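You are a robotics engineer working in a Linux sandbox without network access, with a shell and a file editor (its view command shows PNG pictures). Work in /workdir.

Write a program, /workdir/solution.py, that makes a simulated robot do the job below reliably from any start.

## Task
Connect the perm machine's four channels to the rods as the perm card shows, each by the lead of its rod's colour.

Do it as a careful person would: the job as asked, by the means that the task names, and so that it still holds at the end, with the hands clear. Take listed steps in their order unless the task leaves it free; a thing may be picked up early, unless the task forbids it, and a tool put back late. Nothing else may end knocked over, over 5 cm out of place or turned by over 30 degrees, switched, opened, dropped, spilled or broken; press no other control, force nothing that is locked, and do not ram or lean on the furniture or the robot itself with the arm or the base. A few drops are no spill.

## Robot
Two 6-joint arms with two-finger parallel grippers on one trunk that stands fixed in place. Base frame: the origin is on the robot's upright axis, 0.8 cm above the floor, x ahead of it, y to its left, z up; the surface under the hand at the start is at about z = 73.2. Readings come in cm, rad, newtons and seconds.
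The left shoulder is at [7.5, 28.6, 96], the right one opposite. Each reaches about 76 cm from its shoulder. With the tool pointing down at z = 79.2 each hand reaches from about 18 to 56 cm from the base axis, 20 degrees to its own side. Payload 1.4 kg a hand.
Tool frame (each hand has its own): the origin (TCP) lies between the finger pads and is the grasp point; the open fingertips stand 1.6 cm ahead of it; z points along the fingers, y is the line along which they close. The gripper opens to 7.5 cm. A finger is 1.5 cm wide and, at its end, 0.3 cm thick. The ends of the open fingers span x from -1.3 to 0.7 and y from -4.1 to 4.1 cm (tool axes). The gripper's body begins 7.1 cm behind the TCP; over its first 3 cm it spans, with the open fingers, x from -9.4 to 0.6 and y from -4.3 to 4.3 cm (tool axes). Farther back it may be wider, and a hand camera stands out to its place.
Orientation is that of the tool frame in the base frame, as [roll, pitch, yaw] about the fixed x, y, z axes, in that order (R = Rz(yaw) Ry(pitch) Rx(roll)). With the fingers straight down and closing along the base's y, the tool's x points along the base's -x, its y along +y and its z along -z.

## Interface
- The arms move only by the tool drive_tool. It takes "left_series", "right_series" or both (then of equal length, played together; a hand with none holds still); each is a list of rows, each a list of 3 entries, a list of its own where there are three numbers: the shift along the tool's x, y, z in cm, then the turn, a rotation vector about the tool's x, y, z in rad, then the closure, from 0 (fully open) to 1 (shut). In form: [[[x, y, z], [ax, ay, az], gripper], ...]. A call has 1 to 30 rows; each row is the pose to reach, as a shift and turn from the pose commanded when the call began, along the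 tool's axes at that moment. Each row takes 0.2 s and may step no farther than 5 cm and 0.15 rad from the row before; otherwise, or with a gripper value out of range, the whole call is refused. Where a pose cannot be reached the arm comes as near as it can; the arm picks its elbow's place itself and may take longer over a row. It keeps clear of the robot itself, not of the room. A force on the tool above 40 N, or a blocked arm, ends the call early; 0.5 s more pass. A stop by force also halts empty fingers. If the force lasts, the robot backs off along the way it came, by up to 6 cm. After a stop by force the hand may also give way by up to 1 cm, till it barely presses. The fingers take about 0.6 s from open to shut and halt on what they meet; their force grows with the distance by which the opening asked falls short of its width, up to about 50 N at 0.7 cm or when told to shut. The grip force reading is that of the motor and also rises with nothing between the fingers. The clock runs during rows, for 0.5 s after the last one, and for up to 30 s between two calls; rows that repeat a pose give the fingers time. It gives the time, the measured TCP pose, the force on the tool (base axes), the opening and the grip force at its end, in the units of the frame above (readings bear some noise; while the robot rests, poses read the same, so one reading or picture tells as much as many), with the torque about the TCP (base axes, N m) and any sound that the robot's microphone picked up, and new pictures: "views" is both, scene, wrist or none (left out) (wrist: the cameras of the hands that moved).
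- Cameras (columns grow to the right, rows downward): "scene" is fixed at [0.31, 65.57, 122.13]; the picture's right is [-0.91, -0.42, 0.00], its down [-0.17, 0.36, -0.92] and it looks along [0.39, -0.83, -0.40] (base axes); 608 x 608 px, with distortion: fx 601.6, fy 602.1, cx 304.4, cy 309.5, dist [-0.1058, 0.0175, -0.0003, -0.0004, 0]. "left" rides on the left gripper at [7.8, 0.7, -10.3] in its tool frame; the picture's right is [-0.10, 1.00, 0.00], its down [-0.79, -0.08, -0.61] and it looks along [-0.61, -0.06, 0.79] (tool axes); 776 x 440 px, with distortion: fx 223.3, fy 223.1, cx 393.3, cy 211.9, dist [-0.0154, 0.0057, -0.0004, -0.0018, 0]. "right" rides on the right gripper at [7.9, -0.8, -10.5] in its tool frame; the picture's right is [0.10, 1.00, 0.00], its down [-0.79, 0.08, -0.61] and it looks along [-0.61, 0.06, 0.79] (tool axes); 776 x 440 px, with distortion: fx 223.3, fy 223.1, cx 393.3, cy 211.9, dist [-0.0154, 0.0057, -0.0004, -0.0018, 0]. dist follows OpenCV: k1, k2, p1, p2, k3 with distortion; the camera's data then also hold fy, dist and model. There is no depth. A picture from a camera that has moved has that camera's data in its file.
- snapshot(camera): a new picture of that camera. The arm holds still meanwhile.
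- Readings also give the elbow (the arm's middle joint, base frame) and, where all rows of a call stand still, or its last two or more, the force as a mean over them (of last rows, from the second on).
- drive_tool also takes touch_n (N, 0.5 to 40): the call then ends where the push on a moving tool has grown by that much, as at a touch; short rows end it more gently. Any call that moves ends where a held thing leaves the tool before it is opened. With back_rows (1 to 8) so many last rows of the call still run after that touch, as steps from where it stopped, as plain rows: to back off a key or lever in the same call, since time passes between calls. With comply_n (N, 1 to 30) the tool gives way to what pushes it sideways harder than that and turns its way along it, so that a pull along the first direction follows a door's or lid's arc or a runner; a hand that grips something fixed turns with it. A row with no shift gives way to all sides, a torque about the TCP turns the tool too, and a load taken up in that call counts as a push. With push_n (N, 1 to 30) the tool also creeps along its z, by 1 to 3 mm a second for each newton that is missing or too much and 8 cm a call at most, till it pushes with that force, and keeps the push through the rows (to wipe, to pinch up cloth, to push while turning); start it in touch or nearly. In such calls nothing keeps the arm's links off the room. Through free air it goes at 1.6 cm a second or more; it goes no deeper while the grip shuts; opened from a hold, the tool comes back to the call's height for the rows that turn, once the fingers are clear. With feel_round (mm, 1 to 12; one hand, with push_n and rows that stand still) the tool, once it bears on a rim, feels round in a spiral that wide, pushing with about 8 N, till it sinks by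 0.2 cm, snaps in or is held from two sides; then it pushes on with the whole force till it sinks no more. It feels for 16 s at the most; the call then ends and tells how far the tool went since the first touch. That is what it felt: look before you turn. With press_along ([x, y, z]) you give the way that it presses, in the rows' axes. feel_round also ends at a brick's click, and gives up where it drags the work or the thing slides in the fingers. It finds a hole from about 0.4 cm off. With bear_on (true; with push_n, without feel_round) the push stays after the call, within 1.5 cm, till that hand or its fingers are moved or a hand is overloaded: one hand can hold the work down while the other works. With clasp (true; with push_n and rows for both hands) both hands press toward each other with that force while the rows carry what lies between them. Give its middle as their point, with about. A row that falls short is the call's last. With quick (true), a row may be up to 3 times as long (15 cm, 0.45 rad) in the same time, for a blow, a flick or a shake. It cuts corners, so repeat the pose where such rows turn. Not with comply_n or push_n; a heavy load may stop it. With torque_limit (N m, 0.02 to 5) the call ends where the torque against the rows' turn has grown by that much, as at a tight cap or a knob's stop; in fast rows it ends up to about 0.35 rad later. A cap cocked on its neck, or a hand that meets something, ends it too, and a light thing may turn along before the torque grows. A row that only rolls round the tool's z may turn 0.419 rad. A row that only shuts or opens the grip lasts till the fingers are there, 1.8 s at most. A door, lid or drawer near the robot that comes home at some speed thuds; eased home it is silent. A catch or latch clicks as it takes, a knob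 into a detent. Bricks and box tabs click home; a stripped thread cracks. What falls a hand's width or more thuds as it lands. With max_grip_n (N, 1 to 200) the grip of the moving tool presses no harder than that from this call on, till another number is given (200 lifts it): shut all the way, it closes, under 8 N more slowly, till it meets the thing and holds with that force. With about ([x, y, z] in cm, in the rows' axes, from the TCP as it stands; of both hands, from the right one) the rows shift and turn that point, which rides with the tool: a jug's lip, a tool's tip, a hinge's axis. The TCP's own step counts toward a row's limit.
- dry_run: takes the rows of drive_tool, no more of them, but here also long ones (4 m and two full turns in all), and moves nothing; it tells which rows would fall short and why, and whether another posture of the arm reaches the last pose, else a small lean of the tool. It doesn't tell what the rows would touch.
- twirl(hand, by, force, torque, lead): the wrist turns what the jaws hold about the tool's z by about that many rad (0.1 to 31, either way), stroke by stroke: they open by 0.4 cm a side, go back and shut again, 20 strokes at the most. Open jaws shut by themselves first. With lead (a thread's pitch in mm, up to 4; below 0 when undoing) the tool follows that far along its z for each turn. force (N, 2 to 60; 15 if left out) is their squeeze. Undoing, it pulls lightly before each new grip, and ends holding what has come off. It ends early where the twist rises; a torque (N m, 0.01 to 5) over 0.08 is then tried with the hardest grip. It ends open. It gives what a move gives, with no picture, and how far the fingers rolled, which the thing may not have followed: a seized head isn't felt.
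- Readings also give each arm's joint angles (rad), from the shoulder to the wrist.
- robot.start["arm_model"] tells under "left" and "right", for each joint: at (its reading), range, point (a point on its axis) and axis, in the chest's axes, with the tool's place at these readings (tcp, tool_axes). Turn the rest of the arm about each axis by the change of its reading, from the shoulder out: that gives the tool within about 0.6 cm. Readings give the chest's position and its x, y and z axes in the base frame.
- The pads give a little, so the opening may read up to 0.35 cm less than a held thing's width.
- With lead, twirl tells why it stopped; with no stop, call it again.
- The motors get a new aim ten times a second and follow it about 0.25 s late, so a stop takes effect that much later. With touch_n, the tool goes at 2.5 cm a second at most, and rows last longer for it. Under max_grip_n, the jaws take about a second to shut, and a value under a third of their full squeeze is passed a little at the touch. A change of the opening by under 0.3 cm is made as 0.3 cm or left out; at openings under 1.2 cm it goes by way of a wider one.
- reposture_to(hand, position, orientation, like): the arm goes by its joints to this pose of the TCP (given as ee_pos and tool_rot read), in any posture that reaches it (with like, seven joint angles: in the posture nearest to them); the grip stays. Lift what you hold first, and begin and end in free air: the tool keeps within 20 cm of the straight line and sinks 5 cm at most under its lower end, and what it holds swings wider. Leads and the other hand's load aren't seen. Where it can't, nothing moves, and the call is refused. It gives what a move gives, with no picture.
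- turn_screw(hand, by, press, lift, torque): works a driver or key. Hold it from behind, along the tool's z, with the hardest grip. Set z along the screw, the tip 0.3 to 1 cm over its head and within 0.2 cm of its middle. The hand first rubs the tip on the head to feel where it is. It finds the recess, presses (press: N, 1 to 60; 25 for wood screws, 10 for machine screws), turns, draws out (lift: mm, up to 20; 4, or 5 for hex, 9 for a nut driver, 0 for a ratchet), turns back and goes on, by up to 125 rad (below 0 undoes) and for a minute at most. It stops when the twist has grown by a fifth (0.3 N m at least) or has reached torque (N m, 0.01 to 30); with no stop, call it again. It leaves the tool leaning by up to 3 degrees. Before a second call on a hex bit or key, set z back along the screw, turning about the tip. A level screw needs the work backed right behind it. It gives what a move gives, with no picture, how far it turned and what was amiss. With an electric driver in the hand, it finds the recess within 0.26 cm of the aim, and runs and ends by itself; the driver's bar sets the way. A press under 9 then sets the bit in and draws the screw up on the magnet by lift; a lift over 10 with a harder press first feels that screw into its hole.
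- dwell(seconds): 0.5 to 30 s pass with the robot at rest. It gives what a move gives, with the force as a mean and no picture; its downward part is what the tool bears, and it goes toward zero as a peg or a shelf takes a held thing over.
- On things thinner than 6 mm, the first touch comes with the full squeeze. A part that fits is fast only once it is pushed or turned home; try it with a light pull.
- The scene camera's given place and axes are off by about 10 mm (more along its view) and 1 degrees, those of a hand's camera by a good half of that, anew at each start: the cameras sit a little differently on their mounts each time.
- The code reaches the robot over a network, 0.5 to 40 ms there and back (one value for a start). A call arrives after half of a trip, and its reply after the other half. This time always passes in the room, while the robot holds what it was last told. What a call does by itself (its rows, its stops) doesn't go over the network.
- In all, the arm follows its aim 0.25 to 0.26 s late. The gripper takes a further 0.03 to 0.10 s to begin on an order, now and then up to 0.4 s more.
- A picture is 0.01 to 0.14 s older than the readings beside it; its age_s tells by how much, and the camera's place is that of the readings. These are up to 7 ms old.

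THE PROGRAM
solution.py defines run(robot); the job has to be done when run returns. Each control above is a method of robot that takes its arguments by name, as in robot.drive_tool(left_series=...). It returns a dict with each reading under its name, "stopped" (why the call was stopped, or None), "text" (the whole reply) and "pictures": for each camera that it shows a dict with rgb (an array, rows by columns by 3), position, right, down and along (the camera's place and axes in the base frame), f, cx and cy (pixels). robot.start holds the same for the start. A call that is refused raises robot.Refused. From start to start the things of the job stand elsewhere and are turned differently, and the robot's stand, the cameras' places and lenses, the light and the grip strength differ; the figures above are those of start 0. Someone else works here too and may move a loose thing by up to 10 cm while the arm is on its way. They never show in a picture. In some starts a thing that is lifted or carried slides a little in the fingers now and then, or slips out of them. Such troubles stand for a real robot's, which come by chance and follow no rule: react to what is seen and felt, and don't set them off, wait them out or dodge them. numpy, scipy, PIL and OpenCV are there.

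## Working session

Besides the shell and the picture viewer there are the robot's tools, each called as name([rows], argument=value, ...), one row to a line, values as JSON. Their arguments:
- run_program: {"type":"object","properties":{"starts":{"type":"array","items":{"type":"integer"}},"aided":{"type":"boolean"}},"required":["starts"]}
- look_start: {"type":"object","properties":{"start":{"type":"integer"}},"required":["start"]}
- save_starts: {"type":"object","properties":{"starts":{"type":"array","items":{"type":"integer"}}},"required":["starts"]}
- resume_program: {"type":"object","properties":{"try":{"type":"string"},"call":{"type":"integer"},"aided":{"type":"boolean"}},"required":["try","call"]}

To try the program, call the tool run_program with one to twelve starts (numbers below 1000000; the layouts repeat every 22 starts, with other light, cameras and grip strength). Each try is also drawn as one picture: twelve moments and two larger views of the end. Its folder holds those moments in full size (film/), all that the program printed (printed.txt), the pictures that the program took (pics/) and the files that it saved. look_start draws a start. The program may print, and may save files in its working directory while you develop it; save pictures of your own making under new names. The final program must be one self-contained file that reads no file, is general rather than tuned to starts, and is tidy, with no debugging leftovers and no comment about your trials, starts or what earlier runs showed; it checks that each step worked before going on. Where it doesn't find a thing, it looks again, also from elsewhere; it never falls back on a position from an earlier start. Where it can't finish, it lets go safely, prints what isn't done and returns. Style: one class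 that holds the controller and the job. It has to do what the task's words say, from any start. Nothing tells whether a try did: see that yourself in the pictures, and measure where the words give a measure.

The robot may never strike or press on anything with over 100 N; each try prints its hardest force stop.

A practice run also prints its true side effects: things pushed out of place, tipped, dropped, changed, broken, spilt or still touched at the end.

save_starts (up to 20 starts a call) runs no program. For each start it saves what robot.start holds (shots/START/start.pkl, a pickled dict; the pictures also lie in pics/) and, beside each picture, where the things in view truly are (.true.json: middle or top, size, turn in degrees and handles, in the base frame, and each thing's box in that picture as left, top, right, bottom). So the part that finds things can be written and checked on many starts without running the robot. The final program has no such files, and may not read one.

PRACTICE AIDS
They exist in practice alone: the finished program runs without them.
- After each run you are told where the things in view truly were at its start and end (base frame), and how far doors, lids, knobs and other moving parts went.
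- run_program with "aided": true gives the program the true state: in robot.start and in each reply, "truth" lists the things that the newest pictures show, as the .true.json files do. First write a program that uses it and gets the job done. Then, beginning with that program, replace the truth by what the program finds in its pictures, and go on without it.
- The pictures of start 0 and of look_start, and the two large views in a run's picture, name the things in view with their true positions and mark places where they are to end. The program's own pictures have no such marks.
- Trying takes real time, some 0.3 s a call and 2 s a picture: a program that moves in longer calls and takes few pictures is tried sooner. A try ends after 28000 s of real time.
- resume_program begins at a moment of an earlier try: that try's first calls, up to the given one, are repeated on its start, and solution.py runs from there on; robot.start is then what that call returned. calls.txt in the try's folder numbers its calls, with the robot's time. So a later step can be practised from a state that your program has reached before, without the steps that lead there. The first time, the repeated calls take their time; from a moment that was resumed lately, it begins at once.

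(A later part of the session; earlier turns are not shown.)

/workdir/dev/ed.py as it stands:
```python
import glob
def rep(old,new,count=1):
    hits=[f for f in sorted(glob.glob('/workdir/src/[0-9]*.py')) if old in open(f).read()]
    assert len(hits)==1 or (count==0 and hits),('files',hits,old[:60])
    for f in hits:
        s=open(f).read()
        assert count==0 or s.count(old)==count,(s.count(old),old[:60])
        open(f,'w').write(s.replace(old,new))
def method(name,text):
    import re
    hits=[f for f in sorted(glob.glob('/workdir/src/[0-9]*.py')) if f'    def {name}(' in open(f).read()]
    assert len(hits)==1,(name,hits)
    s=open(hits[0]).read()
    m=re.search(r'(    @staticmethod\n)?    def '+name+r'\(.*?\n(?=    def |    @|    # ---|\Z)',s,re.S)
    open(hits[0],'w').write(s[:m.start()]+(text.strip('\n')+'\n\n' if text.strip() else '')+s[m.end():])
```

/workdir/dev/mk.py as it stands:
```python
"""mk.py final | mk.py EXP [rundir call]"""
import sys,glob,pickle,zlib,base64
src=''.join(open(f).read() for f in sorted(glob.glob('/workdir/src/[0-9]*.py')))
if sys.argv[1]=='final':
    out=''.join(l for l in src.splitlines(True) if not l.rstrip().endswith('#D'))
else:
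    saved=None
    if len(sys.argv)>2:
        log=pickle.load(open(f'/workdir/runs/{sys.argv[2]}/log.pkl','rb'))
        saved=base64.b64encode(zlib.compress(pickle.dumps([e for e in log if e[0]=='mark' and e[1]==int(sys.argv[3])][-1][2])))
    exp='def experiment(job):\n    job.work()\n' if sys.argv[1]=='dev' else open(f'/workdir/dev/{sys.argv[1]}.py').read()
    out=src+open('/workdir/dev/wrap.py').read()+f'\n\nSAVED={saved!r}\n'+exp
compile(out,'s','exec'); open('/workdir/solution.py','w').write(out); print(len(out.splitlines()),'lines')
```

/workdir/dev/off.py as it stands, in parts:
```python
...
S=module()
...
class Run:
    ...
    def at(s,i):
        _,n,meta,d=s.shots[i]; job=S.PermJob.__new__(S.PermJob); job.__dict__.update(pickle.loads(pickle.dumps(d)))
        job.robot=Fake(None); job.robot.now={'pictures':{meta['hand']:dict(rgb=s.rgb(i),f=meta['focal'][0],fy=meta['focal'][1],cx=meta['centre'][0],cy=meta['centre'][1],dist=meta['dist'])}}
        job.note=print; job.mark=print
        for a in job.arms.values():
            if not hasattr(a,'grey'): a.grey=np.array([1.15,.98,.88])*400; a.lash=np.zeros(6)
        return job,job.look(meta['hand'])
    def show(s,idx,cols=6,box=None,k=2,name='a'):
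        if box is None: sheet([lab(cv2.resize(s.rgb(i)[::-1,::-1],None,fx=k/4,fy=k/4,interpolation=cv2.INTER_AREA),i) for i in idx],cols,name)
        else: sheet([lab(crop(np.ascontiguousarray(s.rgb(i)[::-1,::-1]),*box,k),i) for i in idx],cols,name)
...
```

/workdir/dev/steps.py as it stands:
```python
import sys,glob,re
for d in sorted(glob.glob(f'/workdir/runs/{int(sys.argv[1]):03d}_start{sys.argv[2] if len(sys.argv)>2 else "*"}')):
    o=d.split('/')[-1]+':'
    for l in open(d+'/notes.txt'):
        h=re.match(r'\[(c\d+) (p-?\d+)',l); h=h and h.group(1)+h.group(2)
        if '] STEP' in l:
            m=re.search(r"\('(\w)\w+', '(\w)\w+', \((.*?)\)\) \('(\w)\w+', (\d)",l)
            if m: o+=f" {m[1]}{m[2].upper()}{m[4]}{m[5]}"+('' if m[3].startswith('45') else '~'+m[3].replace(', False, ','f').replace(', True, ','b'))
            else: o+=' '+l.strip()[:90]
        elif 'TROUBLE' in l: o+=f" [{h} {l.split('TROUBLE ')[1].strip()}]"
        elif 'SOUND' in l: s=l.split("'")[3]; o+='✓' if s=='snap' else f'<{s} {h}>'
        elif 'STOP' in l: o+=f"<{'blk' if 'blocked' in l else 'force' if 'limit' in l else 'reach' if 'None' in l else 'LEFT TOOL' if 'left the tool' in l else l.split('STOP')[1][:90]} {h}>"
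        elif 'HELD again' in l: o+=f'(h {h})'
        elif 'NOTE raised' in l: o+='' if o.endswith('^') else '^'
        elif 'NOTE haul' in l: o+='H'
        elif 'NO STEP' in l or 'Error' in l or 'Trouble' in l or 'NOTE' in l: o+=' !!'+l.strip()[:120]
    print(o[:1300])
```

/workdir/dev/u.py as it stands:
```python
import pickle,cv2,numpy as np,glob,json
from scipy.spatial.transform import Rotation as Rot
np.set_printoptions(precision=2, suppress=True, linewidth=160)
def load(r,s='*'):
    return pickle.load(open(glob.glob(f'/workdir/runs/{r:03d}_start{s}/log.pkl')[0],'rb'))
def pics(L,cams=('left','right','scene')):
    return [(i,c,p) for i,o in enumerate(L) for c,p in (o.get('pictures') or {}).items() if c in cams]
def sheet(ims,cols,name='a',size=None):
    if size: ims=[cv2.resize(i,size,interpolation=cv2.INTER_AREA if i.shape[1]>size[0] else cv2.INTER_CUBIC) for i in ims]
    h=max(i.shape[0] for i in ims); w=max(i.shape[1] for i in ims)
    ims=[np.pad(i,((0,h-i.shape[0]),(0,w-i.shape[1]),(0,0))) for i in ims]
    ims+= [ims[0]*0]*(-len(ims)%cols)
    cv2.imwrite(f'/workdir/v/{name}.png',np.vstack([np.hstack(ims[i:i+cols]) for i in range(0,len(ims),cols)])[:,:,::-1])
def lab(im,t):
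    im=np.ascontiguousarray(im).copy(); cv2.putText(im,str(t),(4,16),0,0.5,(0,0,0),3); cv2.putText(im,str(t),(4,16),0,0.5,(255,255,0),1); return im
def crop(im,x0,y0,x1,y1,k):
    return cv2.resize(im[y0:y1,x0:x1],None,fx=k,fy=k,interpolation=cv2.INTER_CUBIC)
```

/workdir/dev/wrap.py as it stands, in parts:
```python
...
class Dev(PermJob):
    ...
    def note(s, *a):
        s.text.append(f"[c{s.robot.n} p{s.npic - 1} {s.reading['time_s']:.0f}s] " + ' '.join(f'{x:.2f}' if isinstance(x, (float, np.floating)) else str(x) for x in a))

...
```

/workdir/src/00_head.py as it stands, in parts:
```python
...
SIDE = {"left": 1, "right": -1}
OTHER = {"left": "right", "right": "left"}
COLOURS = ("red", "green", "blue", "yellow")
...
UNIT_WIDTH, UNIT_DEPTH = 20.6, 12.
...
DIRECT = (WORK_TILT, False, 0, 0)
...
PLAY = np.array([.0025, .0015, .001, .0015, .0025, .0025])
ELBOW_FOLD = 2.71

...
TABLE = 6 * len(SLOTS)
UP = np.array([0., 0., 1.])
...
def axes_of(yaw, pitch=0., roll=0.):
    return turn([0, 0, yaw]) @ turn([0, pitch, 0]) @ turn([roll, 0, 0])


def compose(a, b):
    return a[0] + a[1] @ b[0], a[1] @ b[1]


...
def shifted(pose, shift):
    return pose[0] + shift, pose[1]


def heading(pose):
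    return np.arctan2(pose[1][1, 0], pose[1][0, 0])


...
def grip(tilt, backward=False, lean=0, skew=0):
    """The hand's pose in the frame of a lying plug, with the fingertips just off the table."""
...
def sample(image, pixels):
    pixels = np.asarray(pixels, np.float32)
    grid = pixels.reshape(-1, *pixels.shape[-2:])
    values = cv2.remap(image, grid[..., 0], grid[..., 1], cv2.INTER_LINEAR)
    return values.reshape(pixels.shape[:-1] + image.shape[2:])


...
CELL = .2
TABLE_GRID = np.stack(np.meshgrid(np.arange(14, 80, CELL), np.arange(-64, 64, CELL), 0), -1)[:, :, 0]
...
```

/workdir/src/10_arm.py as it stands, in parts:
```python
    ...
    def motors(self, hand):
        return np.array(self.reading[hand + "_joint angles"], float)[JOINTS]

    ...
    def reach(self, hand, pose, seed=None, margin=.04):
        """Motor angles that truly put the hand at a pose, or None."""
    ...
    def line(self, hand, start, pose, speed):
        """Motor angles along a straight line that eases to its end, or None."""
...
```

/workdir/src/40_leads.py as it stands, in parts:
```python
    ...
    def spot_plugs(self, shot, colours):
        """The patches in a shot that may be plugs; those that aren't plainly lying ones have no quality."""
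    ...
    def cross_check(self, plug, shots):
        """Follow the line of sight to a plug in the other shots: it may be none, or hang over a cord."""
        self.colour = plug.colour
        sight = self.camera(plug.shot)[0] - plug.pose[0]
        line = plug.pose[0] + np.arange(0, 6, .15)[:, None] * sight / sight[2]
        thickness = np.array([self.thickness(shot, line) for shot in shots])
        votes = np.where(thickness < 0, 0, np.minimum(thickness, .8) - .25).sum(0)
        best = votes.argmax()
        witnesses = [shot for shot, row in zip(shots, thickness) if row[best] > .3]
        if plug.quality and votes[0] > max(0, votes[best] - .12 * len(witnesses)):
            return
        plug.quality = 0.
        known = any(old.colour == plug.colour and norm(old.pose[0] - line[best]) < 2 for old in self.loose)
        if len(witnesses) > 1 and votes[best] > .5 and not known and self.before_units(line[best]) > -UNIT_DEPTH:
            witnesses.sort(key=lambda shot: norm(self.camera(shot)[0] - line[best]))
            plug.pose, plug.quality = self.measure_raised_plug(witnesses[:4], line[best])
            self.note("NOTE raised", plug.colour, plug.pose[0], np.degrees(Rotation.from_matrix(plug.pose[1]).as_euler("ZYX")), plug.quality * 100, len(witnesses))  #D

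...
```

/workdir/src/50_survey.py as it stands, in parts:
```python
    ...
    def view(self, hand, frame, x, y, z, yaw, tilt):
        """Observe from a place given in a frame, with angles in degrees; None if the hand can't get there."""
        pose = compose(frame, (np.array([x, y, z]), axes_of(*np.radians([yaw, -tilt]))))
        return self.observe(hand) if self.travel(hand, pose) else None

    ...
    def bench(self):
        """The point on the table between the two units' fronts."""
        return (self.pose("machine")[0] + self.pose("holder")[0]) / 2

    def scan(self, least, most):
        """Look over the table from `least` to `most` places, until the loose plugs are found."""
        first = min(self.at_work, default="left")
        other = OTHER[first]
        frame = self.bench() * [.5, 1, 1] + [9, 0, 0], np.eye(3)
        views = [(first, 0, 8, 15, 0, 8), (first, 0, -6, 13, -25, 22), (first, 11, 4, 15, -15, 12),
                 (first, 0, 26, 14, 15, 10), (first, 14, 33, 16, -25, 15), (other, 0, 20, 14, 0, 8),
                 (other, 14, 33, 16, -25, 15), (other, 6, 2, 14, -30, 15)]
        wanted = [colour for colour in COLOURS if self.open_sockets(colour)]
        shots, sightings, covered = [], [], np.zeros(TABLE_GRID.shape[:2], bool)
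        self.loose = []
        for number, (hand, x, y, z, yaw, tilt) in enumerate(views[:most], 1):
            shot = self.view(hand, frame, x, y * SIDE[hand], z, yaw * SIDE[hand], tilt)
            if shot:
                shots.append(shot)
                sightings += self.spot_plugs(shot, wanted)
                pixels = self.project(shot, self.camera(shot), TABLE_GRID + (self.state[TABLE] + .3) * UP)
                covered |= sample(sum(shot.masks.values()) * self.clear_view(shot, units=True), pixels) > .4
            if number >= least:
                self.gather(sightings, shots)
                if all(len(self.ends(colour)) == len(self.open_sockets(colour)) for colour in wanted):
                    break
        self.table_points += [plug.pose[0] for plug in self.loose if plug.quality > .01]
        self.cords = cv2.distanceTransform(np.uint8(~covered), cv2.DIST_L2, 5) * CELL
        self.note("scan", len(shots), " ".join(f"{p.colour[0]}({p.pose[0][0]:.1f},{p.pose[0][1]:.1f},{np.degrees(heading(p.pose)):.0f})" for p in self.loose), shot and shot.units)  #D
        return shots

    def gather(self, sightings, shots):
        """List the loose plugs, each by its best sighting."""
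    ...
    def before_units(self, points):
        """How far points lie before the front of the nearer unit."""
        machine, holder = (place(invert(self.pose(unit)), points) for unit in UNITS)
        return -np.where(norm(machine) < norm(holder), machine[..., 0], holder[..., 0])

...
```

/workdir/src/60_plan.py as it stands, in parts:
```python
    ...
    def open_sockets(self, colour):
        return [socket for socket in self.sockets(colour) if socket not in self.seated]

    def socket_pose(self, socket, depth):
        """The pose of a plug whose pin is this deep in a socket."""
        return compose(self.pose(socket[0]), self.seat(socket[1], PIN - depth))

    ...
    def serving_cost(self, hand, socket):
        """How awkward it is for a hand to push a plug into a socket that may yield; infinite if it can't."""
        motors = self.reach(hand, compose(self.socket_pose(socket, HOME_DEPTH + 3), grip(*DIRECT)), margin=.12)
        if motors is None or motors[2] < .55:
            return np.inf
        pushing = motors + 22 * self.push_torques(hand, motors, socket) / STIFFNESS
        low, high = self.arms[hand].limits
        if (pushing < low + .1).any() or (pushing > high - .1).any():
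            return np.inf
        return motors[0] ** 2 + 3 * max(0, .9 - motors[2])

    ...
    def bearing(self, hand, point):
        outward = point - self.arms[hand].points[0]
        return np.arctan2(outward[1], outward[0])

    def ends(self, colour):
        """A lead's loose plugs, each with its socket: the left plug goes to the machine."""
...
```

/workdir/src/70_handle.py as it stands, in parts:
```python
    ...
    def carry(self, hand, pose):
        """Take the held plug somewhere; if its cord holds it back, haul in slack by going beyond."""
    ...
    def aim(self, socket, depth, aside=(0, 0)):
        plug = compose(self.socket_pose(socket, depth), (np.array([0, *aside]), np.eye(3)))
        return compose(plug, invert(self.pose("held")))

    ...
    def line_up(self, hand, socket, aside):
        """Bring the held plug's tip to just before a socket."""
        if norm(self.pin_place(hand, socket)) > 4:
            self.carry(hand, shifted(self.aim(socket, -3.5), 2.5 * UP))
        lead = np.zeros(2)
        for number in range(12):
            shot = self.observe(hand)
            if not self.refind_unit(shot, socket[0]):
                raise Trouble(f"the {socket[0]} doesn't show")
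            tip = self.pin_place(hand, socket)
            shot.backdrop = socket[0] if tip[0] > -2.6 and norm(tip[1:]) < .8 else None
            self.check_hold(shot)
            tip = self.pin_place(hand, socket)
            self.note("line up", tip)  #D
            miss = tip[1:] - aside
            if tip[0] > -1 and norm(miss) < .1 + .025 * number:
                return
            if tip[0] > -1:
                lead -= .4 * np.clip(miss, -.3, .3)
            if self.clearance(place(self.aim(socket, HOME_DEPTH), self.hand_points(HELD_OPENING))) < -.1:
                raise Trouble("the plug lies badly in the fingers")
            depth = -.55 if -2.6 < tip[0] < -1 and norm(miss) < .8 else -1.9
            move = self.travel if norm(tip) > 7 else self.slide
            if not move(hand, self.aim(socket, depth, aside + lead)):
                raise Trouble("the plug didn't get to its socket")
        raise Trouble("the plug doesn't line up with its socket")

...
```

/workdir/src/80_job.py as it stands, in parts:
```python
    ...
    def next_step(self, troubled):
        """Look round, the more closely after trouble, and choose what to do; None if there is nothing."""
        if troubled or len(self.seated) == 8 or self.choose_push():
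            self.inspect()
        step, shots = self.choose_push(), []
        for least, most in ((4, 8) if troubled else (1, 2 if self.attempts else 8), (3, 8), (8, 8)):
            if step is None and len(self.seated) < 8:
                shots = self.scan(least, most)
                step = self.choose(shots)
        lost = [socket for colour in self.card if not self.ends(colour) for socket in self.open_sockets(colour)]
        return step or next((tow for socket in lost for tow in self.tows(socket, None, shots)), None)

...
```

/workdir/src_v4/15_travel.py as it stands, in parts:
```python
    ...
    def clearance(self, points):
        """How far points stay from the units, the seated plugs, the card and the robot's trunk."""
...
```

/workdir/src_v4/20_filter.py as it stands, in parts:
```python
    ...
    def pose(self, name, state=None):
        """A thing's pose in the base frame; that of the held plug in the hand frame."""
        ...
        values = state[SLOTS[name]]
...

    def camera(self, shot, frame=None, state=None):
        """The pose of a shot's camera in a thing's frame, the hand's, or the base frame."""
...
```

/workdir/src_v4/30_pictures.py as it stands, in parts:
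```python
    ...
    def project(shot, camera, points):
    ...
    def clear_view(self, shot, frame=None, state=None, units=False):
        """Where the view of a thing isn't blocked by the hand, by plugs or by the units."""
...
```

```bash
cd /workdir/dev; python - <<'E'
from ed import *
rep('ELBOW_FOLD = 2.71','ELBOW_FOLD = 2.77')
rep('''        if motors is None or motors[2] < .55:
            return np.inf
        pushing''','''        before = compose(self.socket_pose(socket, -2), grip(*DIRECT))
        if motors is None or motors[2] < .55 or self.reach(hand, before, motors) is None:
            return np.inf
        pushing''')
rep('''            self.carry(hand, shifted(self.aim(socket, -3.5), 2.5 * UP))
''','''            far, near = (shifted(self.aim(socket, depth), 2.5 * UP) for depth in (-3.5, -1.9))
            self.carry(hand, near if self.reach(hand, far) is None else far)
''')
method('scan','''
    def scan_views(self):
        """Shots of the table, one after another: before the units, beside them, then of what was only glimpsed."""
        first = min(self.at_work, default="left")
        other = OTHER[first]
        frame = self.bench() * [.5, 1, 1] + [9, 0, 0], np.eye(3)
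        for hand, x, y, z, yaw, tilt in (
                (first, 0, 8, 15, 0, 8), (first, 0, -6, 13, -25, 22), (first, 11, 4, 15, -15, 12),
                (first, 0, 26, 14, 15, 10), (first, 17, 33, 16, -20, 30), (other, 0, 20, 14, 0, 8),
                (other, 17, 33, 16, -20, 30), (other, 6, 2, 14, -30, 15)):
            yield self.view(hand, frame, x, y * SIDE[hand], z, yaw * SIDE[hand], tilt)
        for _, point in [self.glimpses[colour] for colour in self.lacking() if colour in self.glimpses][:2]:
            hand = "left" if point[1] > 0 else "right"
            for yaw, tilt in ((0, 30), (.6, 20), (-.6, 20)):
                yield self.view(hand, (point, axes_of(self.bearing(hand, point) + yaw)), -6, 0, 14, 0, tilt)

    def lacking(self):
        """The leads with a loose plug that hasn't been found."""
        return [colour for colour in self.card if len(self.ends(colour)) < len(self.open_sockets(colour))]

    def scan(self, least, most):
        """Look over the table from `least` to `most` places, until the loose plugs are found."""
        wanted = [colour for colour in COLOURS if self.open_sockets(colour)]
        shots, sightings, covered = [], [], np.zeros(TABLE_GRID.shape[:2], bool)
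        for number, shot in enumerate(itertools.islice(self.scan_views(), most), 1):
            if shot:
                shots.append(shot)
                sightings += self.spot_plugs(shot, wanted)
                pixels = self.project(shot, self.camera(shot), TABLE_GRID + (self.state[TABLE] + .3) * UP)
                covered |= sample(sum(shot.masks.values()) * self.clear_view(shot, units=True), pixels) > .4
            if number >= least:
                self.gather(sightings, shots)
                if not self.lacking():
                    break
        self.table_points += [plug.pose[0] for plug in self.loose if plug.quality > .01]
        self.cords = cv2.distanceTransform(np.uint8(~covered), cv2.DIST_L2, 5) * CELL
        self.note("scan", len(shots), " ".join(f"{p.colour[0]}({p.pose[0][0]:.1f},{p.pose[0][1]:.1f},{np.degrees(heading(p.pose)):.0f})" for p in self.loose), shot and shot.units)  #D
        return shots
''')
rep('''        self.loose = []
        for sighting in''','''        self.loose, self.glimpses = [], {}
        for sighting in''')
rep('''        self.loose = []
        self.cords = None''','''        self.loose = []
        self.glimpses = {}
        self.cords = None''')
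rep('''        if len(witnesses) > 1 and votes[best] > .5 and not known and self.before_units(line[best]) > -UNIT_DEPTH:
''','''        if known or self.clearance(line[[best]]) < .3:
            return
        if votes[best] > self.glimpses.get(plug.colour, [0])[0]:
            self.glimpses[plug.colour] = votes[best], line[best]
        if len(witnesses) > 1 and votes[best] > .5:
''')
rep('''        for least, most in ((4, 8) if troubled else (1, 2 if self.attempts else 8), (3, 8), (8, 8)):''',
'''        for least, most in ((4, 8) if troubled else (1, 2 if self.attempts else None), (3, None), (8, None)):''')
E
python - <<'E'
import sys; sys.path.insert(0,'/workdir/dev')
from off import *
R=Run(24,100); job,_=R.at(len(R.shots)-1); print(job.clearance(np.array([[66,-26.6,80]])))
R=Run(26,87); job,_=R.at(20); job.glimpses={}
shots=[R.at(i)[1] for i in range(13,21)]
s=sum((job.spot_plugs(sh,['green']) for sh in shots),[]); job.gather(s,shots); print(job.glimpses)
p=job.glimpses['green'][1]
for yaw,tilt in ((0, 30), (.6, 20), (-.6, 20)):
    print(job.reach('left',S.compose((p,S.axes_of(job.bearing('left',p)+yaw)),(np.array([-6,0,14.]),S.axes_of(0,-np.radians(tilt))))))
E
python mk.py dev
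```

```text
-4.769148581692789
NOTE raised green [61.55 16.53 74.16] [40.14 21.69 -0.  ] 0.0 2
NOTE raised green [61.58 16.52 74.14] [41.1  21.04  0.  ] 0.0 2
{'green': (np.float64(0.7542501821627962), array([61.54, 16.56, 74.28]))}
[0.21 0.66 1.36 0.62 1.6  0.05]
[0.29 0.97 0.75 1.15 1.82 0.7 ]
[ 0.13  0.97  0.75  1.15  1.39 -0.61]
1852 lines
```

run_program(starts=[109,131,144,101,68,72,73,75,76,80])

```text
start 109: the program ran to its end; ended at 1020 s after 538 calls; force stops 0; side effects: none; picture: runs/027_start109/film.png
truly, at the start (base frame, cm): red lead middle [39.1, 1.7, 73.9]; red plug middle [41.5, 24.8, 74.4], turned 174.0 degrees; red plug middle [36.0, -21.4, 74.4], turned 171.0 degrees; blue lead middle [39.2, -11.6, 73.9]; blue plug middle [39.0, 11.0, 74.4], turned -164.0 degrees; blue plug middle [36.7, -34.6, 74.4], turned 177.0 degrees; yellow lead middle [42.8, -8.8, 73.9]; yellow plug middle [43.7, 14.4, 74.4], turned 177.0 degrees; yellow plug middle [41.6, -32.1, 74.4], turned 177.0 degrees; green lead middle [55.1, -3.3, 73.9]; green plug middle [62.5, 18.8, 74.4], turned 161.0 degrees; green plug middle [47.4, -25.3, 74.4], turned 162.0 degrees; perm machine middle [58.7, 2.1, 79.7], turned -97.0 degrees
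truly, at the end (base frame, cm): red lead middle [40.4, -11.4, 75.7]; red plug middle [53.1, -5.7, 77.9], turned 89.0 degrees; red plug middle [52.0, -19.0, 77.9], turned -95.0 degrees; blue lead middle [43.7, -7.6, 75.5]; blue plug middle [53.3, 8.7, 77.8], turned 90.0 degrees; blue plug middle [51.6, -23.7, 77.9], turned -96.0 degrees; yellow lead middle [42.7, -12.4, 75.9]; yellow plug middle [53.2, -0.9, 77.9], turned 89.0 degrees; yellow plug middle [51.1, -28.5, 77.9], turned -96.0 degrees; green lead middle [41.2, -5.0, 75.4]; green plug middle [53.3, 3.9, 77.9], turned 89.0 degrees; green plug middle [52.5, -14.2, 77.8], turned -95.0 degrees
The green lead: the plug didn't get to its place.
The green lead: the plug isn't where it was.
The green lead: the plug isn't where it was.
Done: the four channels are connected to the rods as the card shows.
seated 8 steps 15 ssssssss [1.32 1.31 1.29 1.26 1.22 1.26 1.21 1.21]

start 131: the program ran to its end; ended at 962 s after 484 calls; force stops 0; side effects: none; picture: runs/027_start131/film.png
truly, at the start (base frame, cm): red lead middle [45.5, 16.1, 75.3]; red plug middle [47.9, 39.2, 75.7], turned 174.0 degrees; red plug middle [42.5, -7.0, 75.7], turned 171.0 degrees; blue lead middle [45.6, 2.9, 75.3]; blue plug middle [45.4, 25.5, 75.7], turned -164.0 degrees; blue plug middle [43.1, -20.2, 75.7], turned 177.0 degrees; yellow lead middle [49.2, 5.6, 75.3]; yellow plug middle [50.1, 28.9, 75.7], turned 177.0 degrees; yellow plug middle [48.0, -17.7, 75.7], turned 177.0 degrees; green lead middle [61.5, 11.2, 75.2]; green plug middle [69.0, 33.2, 75.7], turned 161.0 degrees; green plug middle [53.8, -10.8, 75.7], turned 162.0 degrees; perm rod holder middle [65.3, -7.5, 78.3], turned -96.0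 degrees; perm machine middle [65.1, 16.5, 81.0], turned -98.0 degrees
truly, at the end (base frame, cm): red lead middle [46.0, 3.9, 77.0]; red plug middle [57.6, 10.4, 79.2], turned 81.0 degrees; red plug middle [58.5, -4.4, 79.2], turned -95.0 degrees; blue lead middle [50.6, 8.7, 77.5]; blue plug middle [59.6, 24.7, 79.2], turned 82.0 degrees; blue plug middle [58.0, -9.2, 79.2], turned -96.0 degrees; yellow lead middle [48.4, 1.8, 76.9]; yellow plug middle [58.3, 15.2, 79.2], turned 82.0 degrees; yellow plug middle [57.6, -14.0, 79.2], turned -96.0 degrees; green lead middle [47.5, 9.7, 76.9]; green plug middle [59.0, 19.9, 79.2], turned 81.0 degrees; green plug middle [59.0, 0.3, 79.2], turned -95.0 degrees
The green lead: the fingers didn't shut on the plug alone.
The green lead: the fingers didn't shut on the plug alone.
Done: the four channels are connected to the rods as the card shows.
seated 8 steps 14 ssssssss [1.3  1.25 1.19 1.28 1.27 1.3  1.26 1.2 ]

start 144: the program ran to its end; ended at 647 s after 340 calls; force stops 0; side effects: none; picture: runs/027_start144/film.png
truly, at the start (base frame, cm): red lead middle [29.0, -10.6, 73.6]; red plug middle [30.8, 12.6, 74.0], turned 175.0 degrees; red plug middle [27.0, -33.8, 74.0], turned 175.0 degrees; blue lead middle [32.4, -2.2, 73.6]; blue plug middle [34.5, 21.0, 74.0], turned 175.0 degrees; blue plug middle [30.2, -25.4, 74.0], turned 175.0 degrees; yellow lead middle [37.4, -9.8, 73.6]; yellow plug middle [37.6, 13.5, 74.0], turned 179.0 degrees; yellow plug middle [37.0, -33.1, 74.0], turned 179.0 degrees; green lead middle [40.5, -12.0, 73.6]; green plug middle [40.6, 11.3, 74.0], turned 180.0 degrees; green plug middle [40.2, -35.3, 74.0], turned 180.0 degrees; perm rod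 holder middle [52.2, -26.9, 76.7], turned -93.0 degrees; perm machine middle [53.1, -1.5, 79.2], turned -95.0 degrees; perm card middle [72.7, -23.5, 86.6], turned -94.0 degrees
truly, at the end (base frame, cm): red lead middle [33.6, -15.8, 75.3]; red plug middle [45.3, -8.1, 77.5], turned 85.0 degrees; red plug middle [45.7, -24.4, 77.5], turned -92.0 degrees; blue lead middle [38.5, -11.1, 75.6]; blue plug middle [46.6, 6.2, 77.5], turned 86.0 degrees; blue plug middle [45.6, -29.1, 77.5], turned -93.0 degrees; yellow lead middle [37.2, -17.8, 75.1]; yellow plug middle [45.8, -3.4, 77.5], turned 85.0 degrees; yellow plug middle [45.3, -34.0, 77.5], turned -92.0 degrees; green lead middle [35.6, -11.6, 75.4]; green plug middle [46.2, 1.4, 77.5], turned 85.0 degrees; green plug middle [45.9, -19.6, 77.5], turned -92.0 degrees; perm rod holder middle [52.9, -27.1, 76.7], turned -92.0 degrees
Done: the four channels are connected to the rods as the card shows.
seated 8 steps 11 ssssssss [1.3  1.31 1.33 1.26 1.28 1.27 1.14 1.29]

start 101: the program ran to its end; ended at 970 s after 522 calls; force stops 0; side effects: none; picture: runs/027_start101/film.png
truly, at the start (base frame, cm): red lead middle [37.3, -12.5, 74.1]; red plug middle [40.5, 10.5, 74.5], turned 172.0 degrees; red plug middle [33.8, -35.6, 74.5], turned 172.0 degrees; blue lead middle [43.4, -12.0, 74.1]; blue plug middle [46.8, 11.0, 74.5], turned 171.0 degrees; blue plug middle [39.8, -35.0, 74.5], turned 171.0 degrees; yellow lead middle [52.9, -29.3, 74.1]; yellow plug middle [49.1, -6.4, 74.6], turned -170.0 degrees; yellow plug middle [56.6, -52.3, 74.5], turned -170.0 degrees; green lead middle [49.3, -17.3, 74.1]; green plug middle [52.4, 5.8, 74.5], turned 172.0 degrees;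 green plug middle [45.9, -40.3, 74.5], turned 172.0 degrees; perm rod holder middle [59.2, -30.9, 77.3], turned -101.0 degrees; perm machine middle [62.0, -6.4, 79.7], turned -94.0 degrees
truly, at the end (base frame, cm): red lead middle [46.0, -25.9, 76.2]; red plug middle [54.4, -13.1, 78.0], turned 86.0 degrees; red plug middle [53.4, -28.5, 78.0], turned -96.0 degrees; blue lead middle [46.1, -15.8, 76.3]; blue plug middle [55.4, 1.3, 78.0], turned 87.0 degrees; blue plug middle [53.0, -33.2, 78.0], turned -97.0 degrees; yellow lead middle [43.8, -22.2, 75.7]; yellow plug middle [54.6, -8.3, 78.0], turned 86.0 degrees; yellow plug middle [52.4, -38.0, 78.0], turned -96.0 degrees; green lead middle [43.0, -13.0, 75.7]; green plug middle [55.0, -3.5, 78.0], turned 86.0 degrees; green plug middle [54.0, -23.7, 78.0], turned -96.0 degrees
The yellow lead: the plug didn't go home.
Done: the four channels are connected to the rods as the card shows.
seated 8 steps 13 ssssssss [1.3  1.3  1.3  1.3  1.16 1.27 1.3  1.12]

start 68: the program ran to its end; ended at 653 s after 352 calls; force stops 0; side effects: none; picture: runs/027_start68/film.png
truly, at the start (base frame, cm): red lead middle [37.6, -15.9, 74.8]; red plug middle [40.0, 7.2, 75.2], turned 174.0 degrees; red plug middle [35.0, -39.1, 75.2], turned 174.0 degrees; blue lead middle [46.6, 1.0, 74.8]; blue plug middle [53.3, 23.3, 75.2], turned 164.0 degrees; blue plug middle [39.8, -21.2, 75.2], turned 164.0 degrees; yellow lead middle [44.5, -1.3, 75.0]; yellow plug middle [45.7, 20.9, 75.2], turned 154.0 degrees; yellow plug middle [45.5, -23.7, 75.3], turned 164.0 degrees; green lead middle [47.9, -9.1, 74.9]; green plug middle [47.1, 14.0, 75.3], turned -172.0 degrees; green plug middle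 [46.8, -32.4, 75.2], turned 179.0 degrees; perm rod holder middle [58.9, -23.6, 77.9], turned -92.0 degrees; perm machine middle [62.4, 0.7, 80.4], turned -90.0 degrees
truly, at the end (base frame, cm): red lead middle [42.6, -12.8, 76.7]; red plug middle [55.2, -6.5, 78.7], turned 90.0 degrees; red plug middle [54.4, -20.5, 78.7], turned -95.0 degrees; blue lead middle [46.0, -8.8, 76.6]; blue plug middle [55.1, 7.9, 78.7], turned 91.0 degrees; blue plug middle [54.0, -25.3, 78.7], turned -96.0 degrees; yellow lead middle [44.9, -15.1, 76.6]; yellow plug middle [55.2, -1.7, 78.7], turned 90.0 degrees; yellow plug middle [53.5, -30.1, 78.7], turned -95.0 degrees; green lead middle [43.3, -5.9, 76.3]; green plug middle [55.1, 3.1, 78.7], turned 90.0 degrees; green plug middle [54.9, -15.7, 78.7], turned -95.0 degrees
Done: the four channels are connected to the rods as the card shows.
seated 8 steps 10 ssssssss [1.28 1.29 1.37 1.32 1.31 1.25 1.23 1.29]

start 72: the program ran to its end; ended at 906 s after 488 calls; force stops 1, the hardest at 40 N; side effects: none; picture: runs/027_start72/film.png
truly, at the start (base frame, cm): red lead middle [40.9, -14.2, 75.0]; red plug middle [31.9, 6.4, 75.4], turned -138.0 degrees; red plug middle [43.7, -37.1, 75.3], turned -174.0 degrees; blue lead middle [36.1, 7.7, 74.9]; blue plug middle [32.4, 30.7, 75.3], turned -171.0 degrees; blue plug middle [39.6, -15.4, 75.3], turned -171.0 degrees; yellow lead middle [41.3, -2.4, 74.9]; yellow plug middle [36.5, 20.2, 75.3], turned -172.0 degrees; yellow plug middle [44.5, -24.7, 75.3], turned 170.0 degrees; green lead middle [46.9, 1.9, 74.9]; green plug middle [46.4, 25.2, 75.3], turned -179.0 degrees; green plug middle [47.1, -21.4, 75.3], turned -179.0 degrees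; perm machine middle [54.3, 10.7, 80.5], turned -82.0 degrees; perm rod holder middle [56.7, -14.6, 78.0], turned -83.0 degrees
truly, at the end (base frame, cm): red lead middle [38.3, -6.4, 76.5]; red plug middle [48.2, 3.6, 78.8], turned 92.0 degrees; red plug middle [51.6, -12.9, 78.8], turned -83.0 degrees; blue lead middle [42.6, -0.5, 78.1]; blue plug middle [47.7, 17.9, 78.8], turned 93.0 degrees; blue plug middle [52.1, -17.7, 78.8], turned -84.0 degrees; yellow lead middle [41.6, -7.7, 76.6]; yellow plug middle [48.1, 8.4, 78.8], turned 93.0 degrees; yellow plug middle [52.8, -22.4, 78.9], turned -83.0 degrees; green lead middle [38.2, 1.6, 76.6]; green plug middle [47.7, 13.2, 78.8], turned 92.0 degrees; green plug middle [51.0, -8.2, 78.8], turned -83.0 degrees
The green lead: the plug didn't go home.
Done: the four channels are connected to the rods as the card shows.
seated 8 steps 12 ssssssss [1.31 1.3  1.29 1.14 1.23 1.25 1.18 1.22]

start 73: the program ran to its end; ended at 792 s after 405 calls; force stops 1, the hardest at 40 N; side effects: none; picture: runs/027_start73/film.png
truly, at the start (base frame, cm): red lead middle [31.2, -16.1, 75.1]; red plug middle [30.8, 7.2, 75.5], turned -179.0 degrees; red plug middle [31.4, -39.4, 75.5], turned -179.0 degrees; blue lead middle [37.7, -2.2, 75.1]; blue plug middle [39.4, 21.1, 75.5], turned 176.0 degrees; blue plug middle [35.7, -25.4, 75.5], turned 176.0 degrees; yellow lead middle [44.5, -2.3, 75.1]; yellow plug middle [50.0, 20.4, 75.5], turned 169.0 degrees; yellow plug middle [40.3, -25.1, 75.5], turned 179.0 degrees; green lead middle [44.8, 1.7, 75.2]; green plug middle [42.8, 24.8, 75.5], turned 180.0 degrees; green plug middle [45.3, -21.2, 75.5], turned 167.0 degrees; perm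 rod holder middle [54.5, -22.5, 78.2], turned -87.0 degrees; perm machine middle [54.2, 2.1, 80.7], turned -91.0 degrees
truly, at the end (base frame, cm): red lead middle [35.8, -12.1, 76.9]; red plug middle [47.0, -4.5, 79.0], turned 87.0 degrees; red plug middle [48.6, -19.8, 79.0], turned -91.0 degrees; blue lead middle [40.5, -7.2, 76.7]; blue plug middle [47.8, 9.8, 79.0], turned 88.0 degrees; blue plug middle [48.5, -24.6, 79.0], turned -91.0 degrees; yellow lead middle [38.5, -13.0, 76.9]; yellow plug middle [47.3, 0.3, 79.0], turned 87.0 degrees; yellow plug middle [48.4, -29.3, 79.0], turned 38.0 degrees; green lead middle [37.3, -7.5, 76.9]; green plug middle [47.5, 5.0, 79.0], turned 87.0 degrees; green plug middle [48.7, -15.0, 79.0], turned -91.0 degrees; perm rod holder middle [55.8, -22.3, 78.2], turned -91.0 degrees
The green lead: the fingers didn't shut on the plug alone.
Done: the four channels are connected to the rods as the card shows.
seated 8 steps 12 ssssssss [1.31 1.29 1.3  1.28 1.4  1.32 1.22 1.32]

start 75: the program ran to its end; ended at 616 s after 331 calls; force stops 0; side effects: none; picture: runs/027_start75/film.png
truly, at the start (base frame, cm): red lead middle [36.5, -10.9, 73.3]; red plug middle [37.0, 12.4, 73.7], turned 178.0 degrees; red plug middle [35.5, -34.2, 73.7], turned 177.0 degrees; blue lead middle [34.0, -1.9, 73.3]; blue plug middle [33.2, 21.4, 73.7], turned -176.0 degrees; blue plug middle [33.7, -25.2, 73.7], turned 179.0 degrees; yellow lead middle [39.2, 2.9, 73.3]; yellow plug middle [38.1, 26.1, 73.7], turned -177.0 degrees; yellow plug middle [40.1, -20.4, 73.7], turned -177.0 degrees; green lead middle [44.2, -1.2, 73.3]; green plug middle [42.4, 22.0, 73.7], turned -176.0 degrees; green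 plug middle [45.9, -24.5, 73.7], turned -176.0 degrees; perm rod holder middle [56.3, -19.9, 76.4], turned -98.0 degrees; perm machine middle [57.5, 4.3, 78.9], turned -87.0 degrees
truly, at the end (base frame, cm): red lead middle [38.7, -10.9, 75.0]; red plug middle [50.8, -3.3, 77.2], turned 93.0 degrees; red plug middle [50.8, -18.0, 77.2], turned -93.0 degrees; blue lead middle [41.7, -6.0, 76.0]; blue plug middle [50.0, 11.1, 77.2], turned 94.0 degrees; blue plug middle [50.6, -22.8, 77.2], turned -93.0 degrees; yellow lead middle [40.6, -11.7, 75.3]; yellow plug middle [50.5, 1.5, 77.2], turned 93.0 degrees; yellow plug middle [50.3, -27.6, 77.3], turned 136.0 degrees; green lead middle [40.1, -6.6, 75.1]; green plug middle [50.2, 6.3, 77.2], turned 93.0 degrees; green plug middle [51.1, -13.3, 77.2], turned -92.0 degrees
Done: the four channels are connected to the rods as the card shows.
seated 8 steps 9 ssssssss [1.28 1.28 1.25 1.32 1.35 1.31 1.23 1.16]

start 76: the program ran to its end; ended at 1828 s after 828 calls; force stops 0; side effects: none; picture: runs/027_start76/film.png
truly, at the start (base frame, cm): red lead middle [37.5, -19.3, 73.9]; red plug middle [35.3, 3.9, 74.4], turned -174.0 degrees; red plug middle [39.6, -42.4, 74.4], turned -175.0 degrees; blue lead middle [42.9, -3.2, 74.2]; blue plug middle [43.6, 19.8, 74.4], turned 168.0 degrees; blue plug middle [47.6, -25.7, 74.5], turned -163.0 degrees; yellow lead middle [41.5, -10.4, 74.0]; yellow plug middle [44.0, 12.4, 74.4], turned -175.0 degrees; yellow plug middle [37.7, -33.2, 74.4], turned 173.0 degrees; green lead middle [46.6, -1.2, 73.9]; green plug middle [47.3, 22.1, 74.4], turned 178.0 degrees; green plug middle [45.7, -24.5, 74.4], turned 177.0 degrees; perm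 machine middle [58.1, -0.3, 79.5], turned -88.0 degrees; perm rod holder middle [58.1, -23.5, 77.0], turned -94.0 degrees
truly, at the end (base frame, cm): red lead middle [39.4, -12.3, 75.8]; red plug middle [51.8, -7.4, 77.9], turned 90.0 degrees; red plug middle [51.1, -20.6, 77.9], turned -94.0 degrees; blue lead middle [42.1, -9.0, 76.2]; blue plug middle [51.7, 7.0, 77.9], turned 91.0 degrees; blue plug middle [50.8, -25.3, 77.9], turned -95.0 degrees; yellow lead middle [33.3, -7.6, 70.0]; yellow plug middle [51.7, -2.6, 77.8], turned 91.0 degrees; yellow plug middle [26.4, -9.9, 51.6], turned 119.0 degrees; green lead middle [41.7, -12.8, 75.9]; green plug middle [51.8, 2.2, 77.9], turned 91.0 degrees; green plug middle [41.1, -32.5, 74.6], turned -158.0 degrees; perm rod holder middle [58.2, -23.5, 77.0], turned -94.0 degrees
The green lead: the plug isn't where it was.
The green lead: the plug isn't where it was.
The green lead: the plug isn't where it was.
The green lead: the plug isn't where it was.
The green lead: the plug isn't where it was.
The green lead: the plug isn't where it was.
The green lead: the fingers didn't shut on the plug alone.
The green lead: the fingers didn't shut on the plug alone.
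The green lead: the plug isn't where it was.
The green lead: the plug isn't where it was.
The green lead: the plug isn't where it was.
The green lead: the plug isn't where it was.
The green lead: the fingers didn't shut on the plug alone.
The green lead: the plug isn't where it was.
The green lead: the plug isn't where it was.
Not done: the green lead isn't plugged into the holder.
Not done: the yellow lead isn't plugged into the holder.
seated 6 steps 30 ssssss [1.23 1.26 1.25 1.18 1.3  1.31]

start 80: the program ran to its end; ended at 589 s after 319 calls; force stops 0; side effects: none; picture: runs/027_start80/film.png
truly, at the start (base frame, cm): red lead middle [33.5, -13.7, 73.4]; red plug middle [31.4, 9.5, 73.8], turned -175.0 degrees; red plug middle [35.4, -37.0, 73.8], turned -175.0 degrees; blue lead middle [39.1, -1.5, 73.4]; blue plug middle [38.6, 21.8, 73.8], turned -179.0 degrees; blue plug middle [39.6, -24.8, 73.8], turned -179.0 degrees; yellow lead middle [46.6, -14.6, 73.4]; yellow plug middle [40.4, 7.9, 73.8], turned -170.0 degrees; yellow plug middle [52.4, -37.1, 73.8], turned -164.0 degrees; green lead middle [42.8, -0.9, 73.4]; green plug middle [44.1, 22.0, 73.8], turned -176.0 degrees; green plug middle [43.7, -23.7, 73.8], turned -162.0 degrees; perm machine middle [57.6, 4.5, 78.9], turned -84.0 degrees; perm rod holder middle [60.7, -18.3, 76.4], turned -85.0 degrees
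truly, at the end (base frame, cm): red lead middle [40.4, -9.3, 75.1]; red plug middle [51.2, -3.3, 77.3], turned 95.0 degrees; red plug middle [53.5, -16.6, 77.3], turned -85.0 degrees; blue lead middle [43.1, -6.0, 75.1]; blue plug middle [49.7, 11.0, 77.3], turned 97.0 degrees; blue plug middle [53.9, -21.4, 77.3], turned -85.0 degrees; yellow lead middle [42.6, -14.0, 74.8]; yellow plug middle [50.7, 1.4, 77.3], turned 96.0 degrees; yellow plug middle [54.4, -26.2, 77.3], turned -85.0 degrees; green lead middle [41.4, -5.8, 75.0]; green plug middle [50.2, 6.2, 77.3], turned 95.0 degrees; green plug middle [53.0, -11.9, 77.3], turned -84.0 degrees
Done: the four channels are connected to the rods as the card shows.
seated 8 steps 8 ssssssss [1.29 1.3  1.3  1.31 1.34 1.27 1.2  1.33]
```

```bash
cd /workdir/dev; python steps.py 27
```

```text
027_start101: yLm2~35b0, 0(h c39p14) gLm1~35b0, 0 gRh0~0f0, 0 yRh3~35f0, 0 gRm1✓ bRm0✓ gRh0✓ rRm3✓ yRm2✓ rRh1✓ yRh3H [c420p150 the plug didn't go home]H bRh2(h c449p160)✓ yRh3✓
027_start109:^ gLm1~35b-20, 0(h c57p23) [c88p35 the plug didn't get to its place] gRh0~0f0, 0 yRm2✓ gRh0 [c157p58 the plug isn't where it was] gRm1~20f0, 0 gRm1✓ bRm0✓ gRh0 [c303p114 the plug isn't where it was] gRh0✓ rRh1~0b0, 0 rRh1✓ rRm3✓ bRh2~0f0, 0 bRh2(h c469p170)✓ yRh3✓
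027_start131: gLm1~35f-20, -30 [c51p20 the fingers didn't shut on the plug alone] gLm1~35f-20, -30 [c82p30 the fingers didn't shut on the plug alone] gLm1~35f-20, -30 gLh0~35f0, 0 yLm2✓ gLh0✓ bLm0~0f0, 0(h c246p86) bLm0✓ gLm1✓ rLh1✓ rLm3✓ bRh2~0f0, 0 bRh2✓ yRh3✓
027_start144: gRh0~0f0, 0 gRm1✓ yRm2✓ bRm0✓ gRh0✓ rRm3✓ bRh2~0f0, 0 bRh2✓ yRh3✓ rRh1~0f0, 0 rRh1✓
027_start68: gRh0~0f0, 0 gRm1✓ gRh0✓ bLm0✓ yLm2✓ rRm3✓ rRh1✓ yRh3✓ bRh2~0f0, 0 bRh2(h c320p117)✓
027_start72: gRh0~35b0, 0 gLm1~0f-20, 0<force c60p21>(h c62p22) yRm2 !![c71 p23 169s] NOTE relax [ 0.02 -0.02  0.03 -0.02 -0.01  0.02]✓ bRm0✓ rRm3✓ gRm1(h c200p69) [c266p94 the plug didn't go home] gLm1✓ rRh1✓ gRh0✓ bRh2✓ yRh3~0f0, 0 yRh3✓
027_start73: gRh0~20f20, 30<force c42p16> [c42p16 the fingers didn't shut on the plug alone] gRh0~0b20, 0(h c68p25) gRm1~35f0, 0 gRh0(h c97p33)✓ rRh1✓ rRm3✓ gRm1✓ bRm0✓ yLm2~35b0, 0 yRm2✓ yRh3(h c345p119)✓ bRh2(h c378p131)✓
027_start75: gRh0~0b0, 0 gRm1✓ gRh0✓ rRh1✓ rRm3✓ bRm0✓ yRm2✓ bRh2✓ yRh3✓
027_start76: bRh2~35f0, 0 gRh0~0b0, 0(h c56p19) gRm1~35f0, 0 rRm3✓ bRh2(h c128p44)✓ rRh1✓ yRm2✓ gRm1✓ bRm0✓ gRh0~0b0, 0(h c325p117) gRh0~0f0, 0 gRh0 [c370p132 the plug isn't where it was] gRh0~0b0, 0 gRh0 [c412p147 the plug isn't where it was] gRh0~20f0, 0 [c438p157 the plug isn't where it was] gRh0~35f0, 0 [c463p167 the plug isn't where it was] gRh0 [c489p177 the plug isn't where it was] gRh0~0f20, 0 gRh0~0b20, 0 [c533p192 the plug isn't where it was] gRh0~20f20, 0 gRh0~0b-20, 0 [c581p208 the fingers didn't shut on the plug alone] gRh0~0f-20, 0 [c611p219 the fingers didn't shut on the plug alone] gRh0~35f20, 0 [c636p229 the plug isn't where it was] gRh0~0f0, 0 [c660p239 the plug isn't where it was]^ gRh0~0b0, 0 [c685p249 the plug isn't where it was] gRh0~20f-20, 0 [c711p259 the plug isn't where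 it was] gRh0~35f-20, 0 [c740p270 the fingers didn't shut on the plug alone] gRh0~20f0, 0 [c766p280 the plug isn't where it was] gRh0~35f0, 0 [c791p290 the plug isn't where it was] gRh0~0f0, -30(h c823p302)
027_start80: rRh1✓ yRm2✓ gRh0✓ rRm3✓ bRm0✓ bRh2✓ yRh3✓ gRm1✓
```

```bash
cd /workdir/dev; grep -E "scan|STEP" ../runs/027_start76/notes.txt | sed "s/\['machine', 'holder'\]//; s/array//" | cut -c1-190 | head -34; python - <<'E'
from off import *
R=Run(27,76)
R.show([13,77,114,121,126,131,132,147,157],3,k=2.6)
E
```

```text
[c28 p12 65s] scan 1 g(44.2,-25.1,-94) y(36.2,-33.8,-101) b(46.1,-26.4,-77) r(37.7,-42.9,-87) r(34.3,3.2,95) y(43.1,11.4,95) b(42.8,18.8,77) g(46.5,20.9,87) 
[c28 p12 65s] STEP ('blue', 'right', (35, False, 0, 0)) ('holder', 2) 2.52 [ 46.06 -26.38  73.94] (([ 40.72, -28.65,  73.97]), -60)
[c46 p16 103s] scan 1 g(43.7,-25.0,-94) b(40.4,-29.0,-62) y(35.9,-33.7,-101) r(37.4,-42.9,-87) r(34.3,3.2,95) b(42.6,15.9,80) g(46.7,20.8,86) y(43.0,11.3,97) 
[c46 p16 103s] STEP ('green', 'right', (0, True, 0, 0)) ('holder', 0) 1.70 [ 43.69 -25.    74.01] (([ 40.62, -40.75,  74.04]), -80)
[c63 p20 142s] scan 1 y(35.8,-33.8,-101) r(37.3,-43.0,-87) r(34.2,3.1,95) g(40.7,-40.8,-81) g(45.3,4.6,80) y(43.0,11.2,95) b(42.5,15.8,80) b(40.3,-29.0,-65) 
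[c63 p20 142s] STEP ('green', 'right', (35, False, 0, 0)) ('machine', 1) 1.22 [45.28  4.64 74.16] (([38.53,  5.19, 74.17]), 80)
[c77 p24 173s] scan 1 y(35.6,-33.9,-101) r(37.0,-43.1,-88) g(40.6,-41.1,-87) r(34.1,3.1,94) g(38.6,4.9,80) b(40.0,-29.2,-64) b(42.5,15.8,79) y(42.9,11.2,96) 
[c77 p24 173s] STEP ('red', 'right', (45, False, 0, 0)) ('machine', 3) 1.62 [34.11  3.1  74.18] None
[c120 p41 246s] scan 1 y(35.6,-33.8,-99) r(37.3,-43.4,-91) g(40.7,-41.1,-87) g(38.6,5.0,80) b(40.1,-29.1,-63) y(42.9,11.3,96) b(42.5,15.9,80) 
[c120 p41 246s] STEP ('blue', 'right', (45, False, 0, 0)) ('holder', 2) 1.50 [ 40.11 -29.09  74.32] None
[c153 p53 306s] scan 1 y(35.7,-33.9,-98) r(37.3,-43.5,-90) g(38.6,3.5,87) g(48.6,-38.2,-121) b(42.0,14.2,77) y(43.0,11.3,98) 
[c153 p53 306s] STEP ('red', 'right', (45, False, 0, 0)) ('holder', 1) 1.95 [ 37.34 -43.46  74.39] None
[c187 p65 369s] scan 2 g(38.6,3.5,82) b(42.0,13.7,77) y(43.0,10.7,82) g(48.6,-38.1,-121) 
[c187 p65 369s] STEP ('yellow', 'right', (45, False, 0, 0)) ('machine', 2) 2.01 [43.02 10.65 74.35] None
[c230 p82 441s] scan 2 g(36.1,3.1,99) b(41.1,12.2,65) 
[c230 p82 441s] STEP ('green', 'right', (45, False, 0, 0)) ('machine', 1) 0.90 [36.12  3.15 74.38] None
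[c264 p94 503s] scan 2 b(41.1,12.3,66) 
[c264 p94 503s] STEP ('blue', 'right', (45, False, 0, 0)) ('machine', 0) 0.72 [41.11 12.26 74.44] None
[c299 p107 564s] scan 2  
[c314 p114 596s] scan 7 g(46.6,-36.0,-81) None
[c314 p114 596s] STEP ('green', 'right', (0, True, 0, 0)) ('holder', 0) 1.29 [ 46.56 -35.95  74.66] (([ 38.94, -30.71,  74.44]), -60)
[c334 p119 641s] scan 2  
[c349 p126 673s] scan 7 g(39.5,-33.3,-105) None
[c349 p126 673s] STEP ('green', 'right', (0, False, 0, 0)) ('holder', 0) 2.39 [ 39.46 -33.29  74.43] (([ 36.94, -28.7 ,  74.45]), -60)
[c367 p131 713s] scan 2 g(37.6,-32.0,-88) 
[c367 p131 713s] STEP ('green', 'right', (45, False, 0, 0)) ('holder', 0) 0.43 [ 37.62 -32.04  74.43] None
[c392 p141 770s] scan 7 g(37.6,-31.8,-91) None
[c392 p141 770s] STEP ('green', 'right', (0, True, 0, 0)) ('holder', 0) 2.71 [ 37.6  -31.8   74.49] (([ 38.93, -30.7 ,  74.52]), -60)
[c410 p146 810s] scan 2 g(39.1,-32.2,-72) 
[c410 p146 810s] STEP ('green', 'right', (45, False, 0, 0)) ('holder', 0) 1.92 [ 39.12 -32.2   74.5 ] None
[c434 p156 865s] scan 7 g(39.1,-32.2,-71) None
[c434 p156 865s] STEP ('green', 'right', (20, False, 0, 0)) ('holder', 0) 3.11 [ 39.12 -32.19  74.52] (([ 38.92, -32.7 ,  74.56]), -60)
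[c459 p166 924s] scan 7 g(39.1,-32.1,-72) None
[c459 p166 924s] STEP ('green', 'right', (35, False, 0, 0)) ('holder', 0) 3.34 [ 39.08 -32.14  74.53] (([ 38.92, -32.7 ,  74.58]), -60)
```

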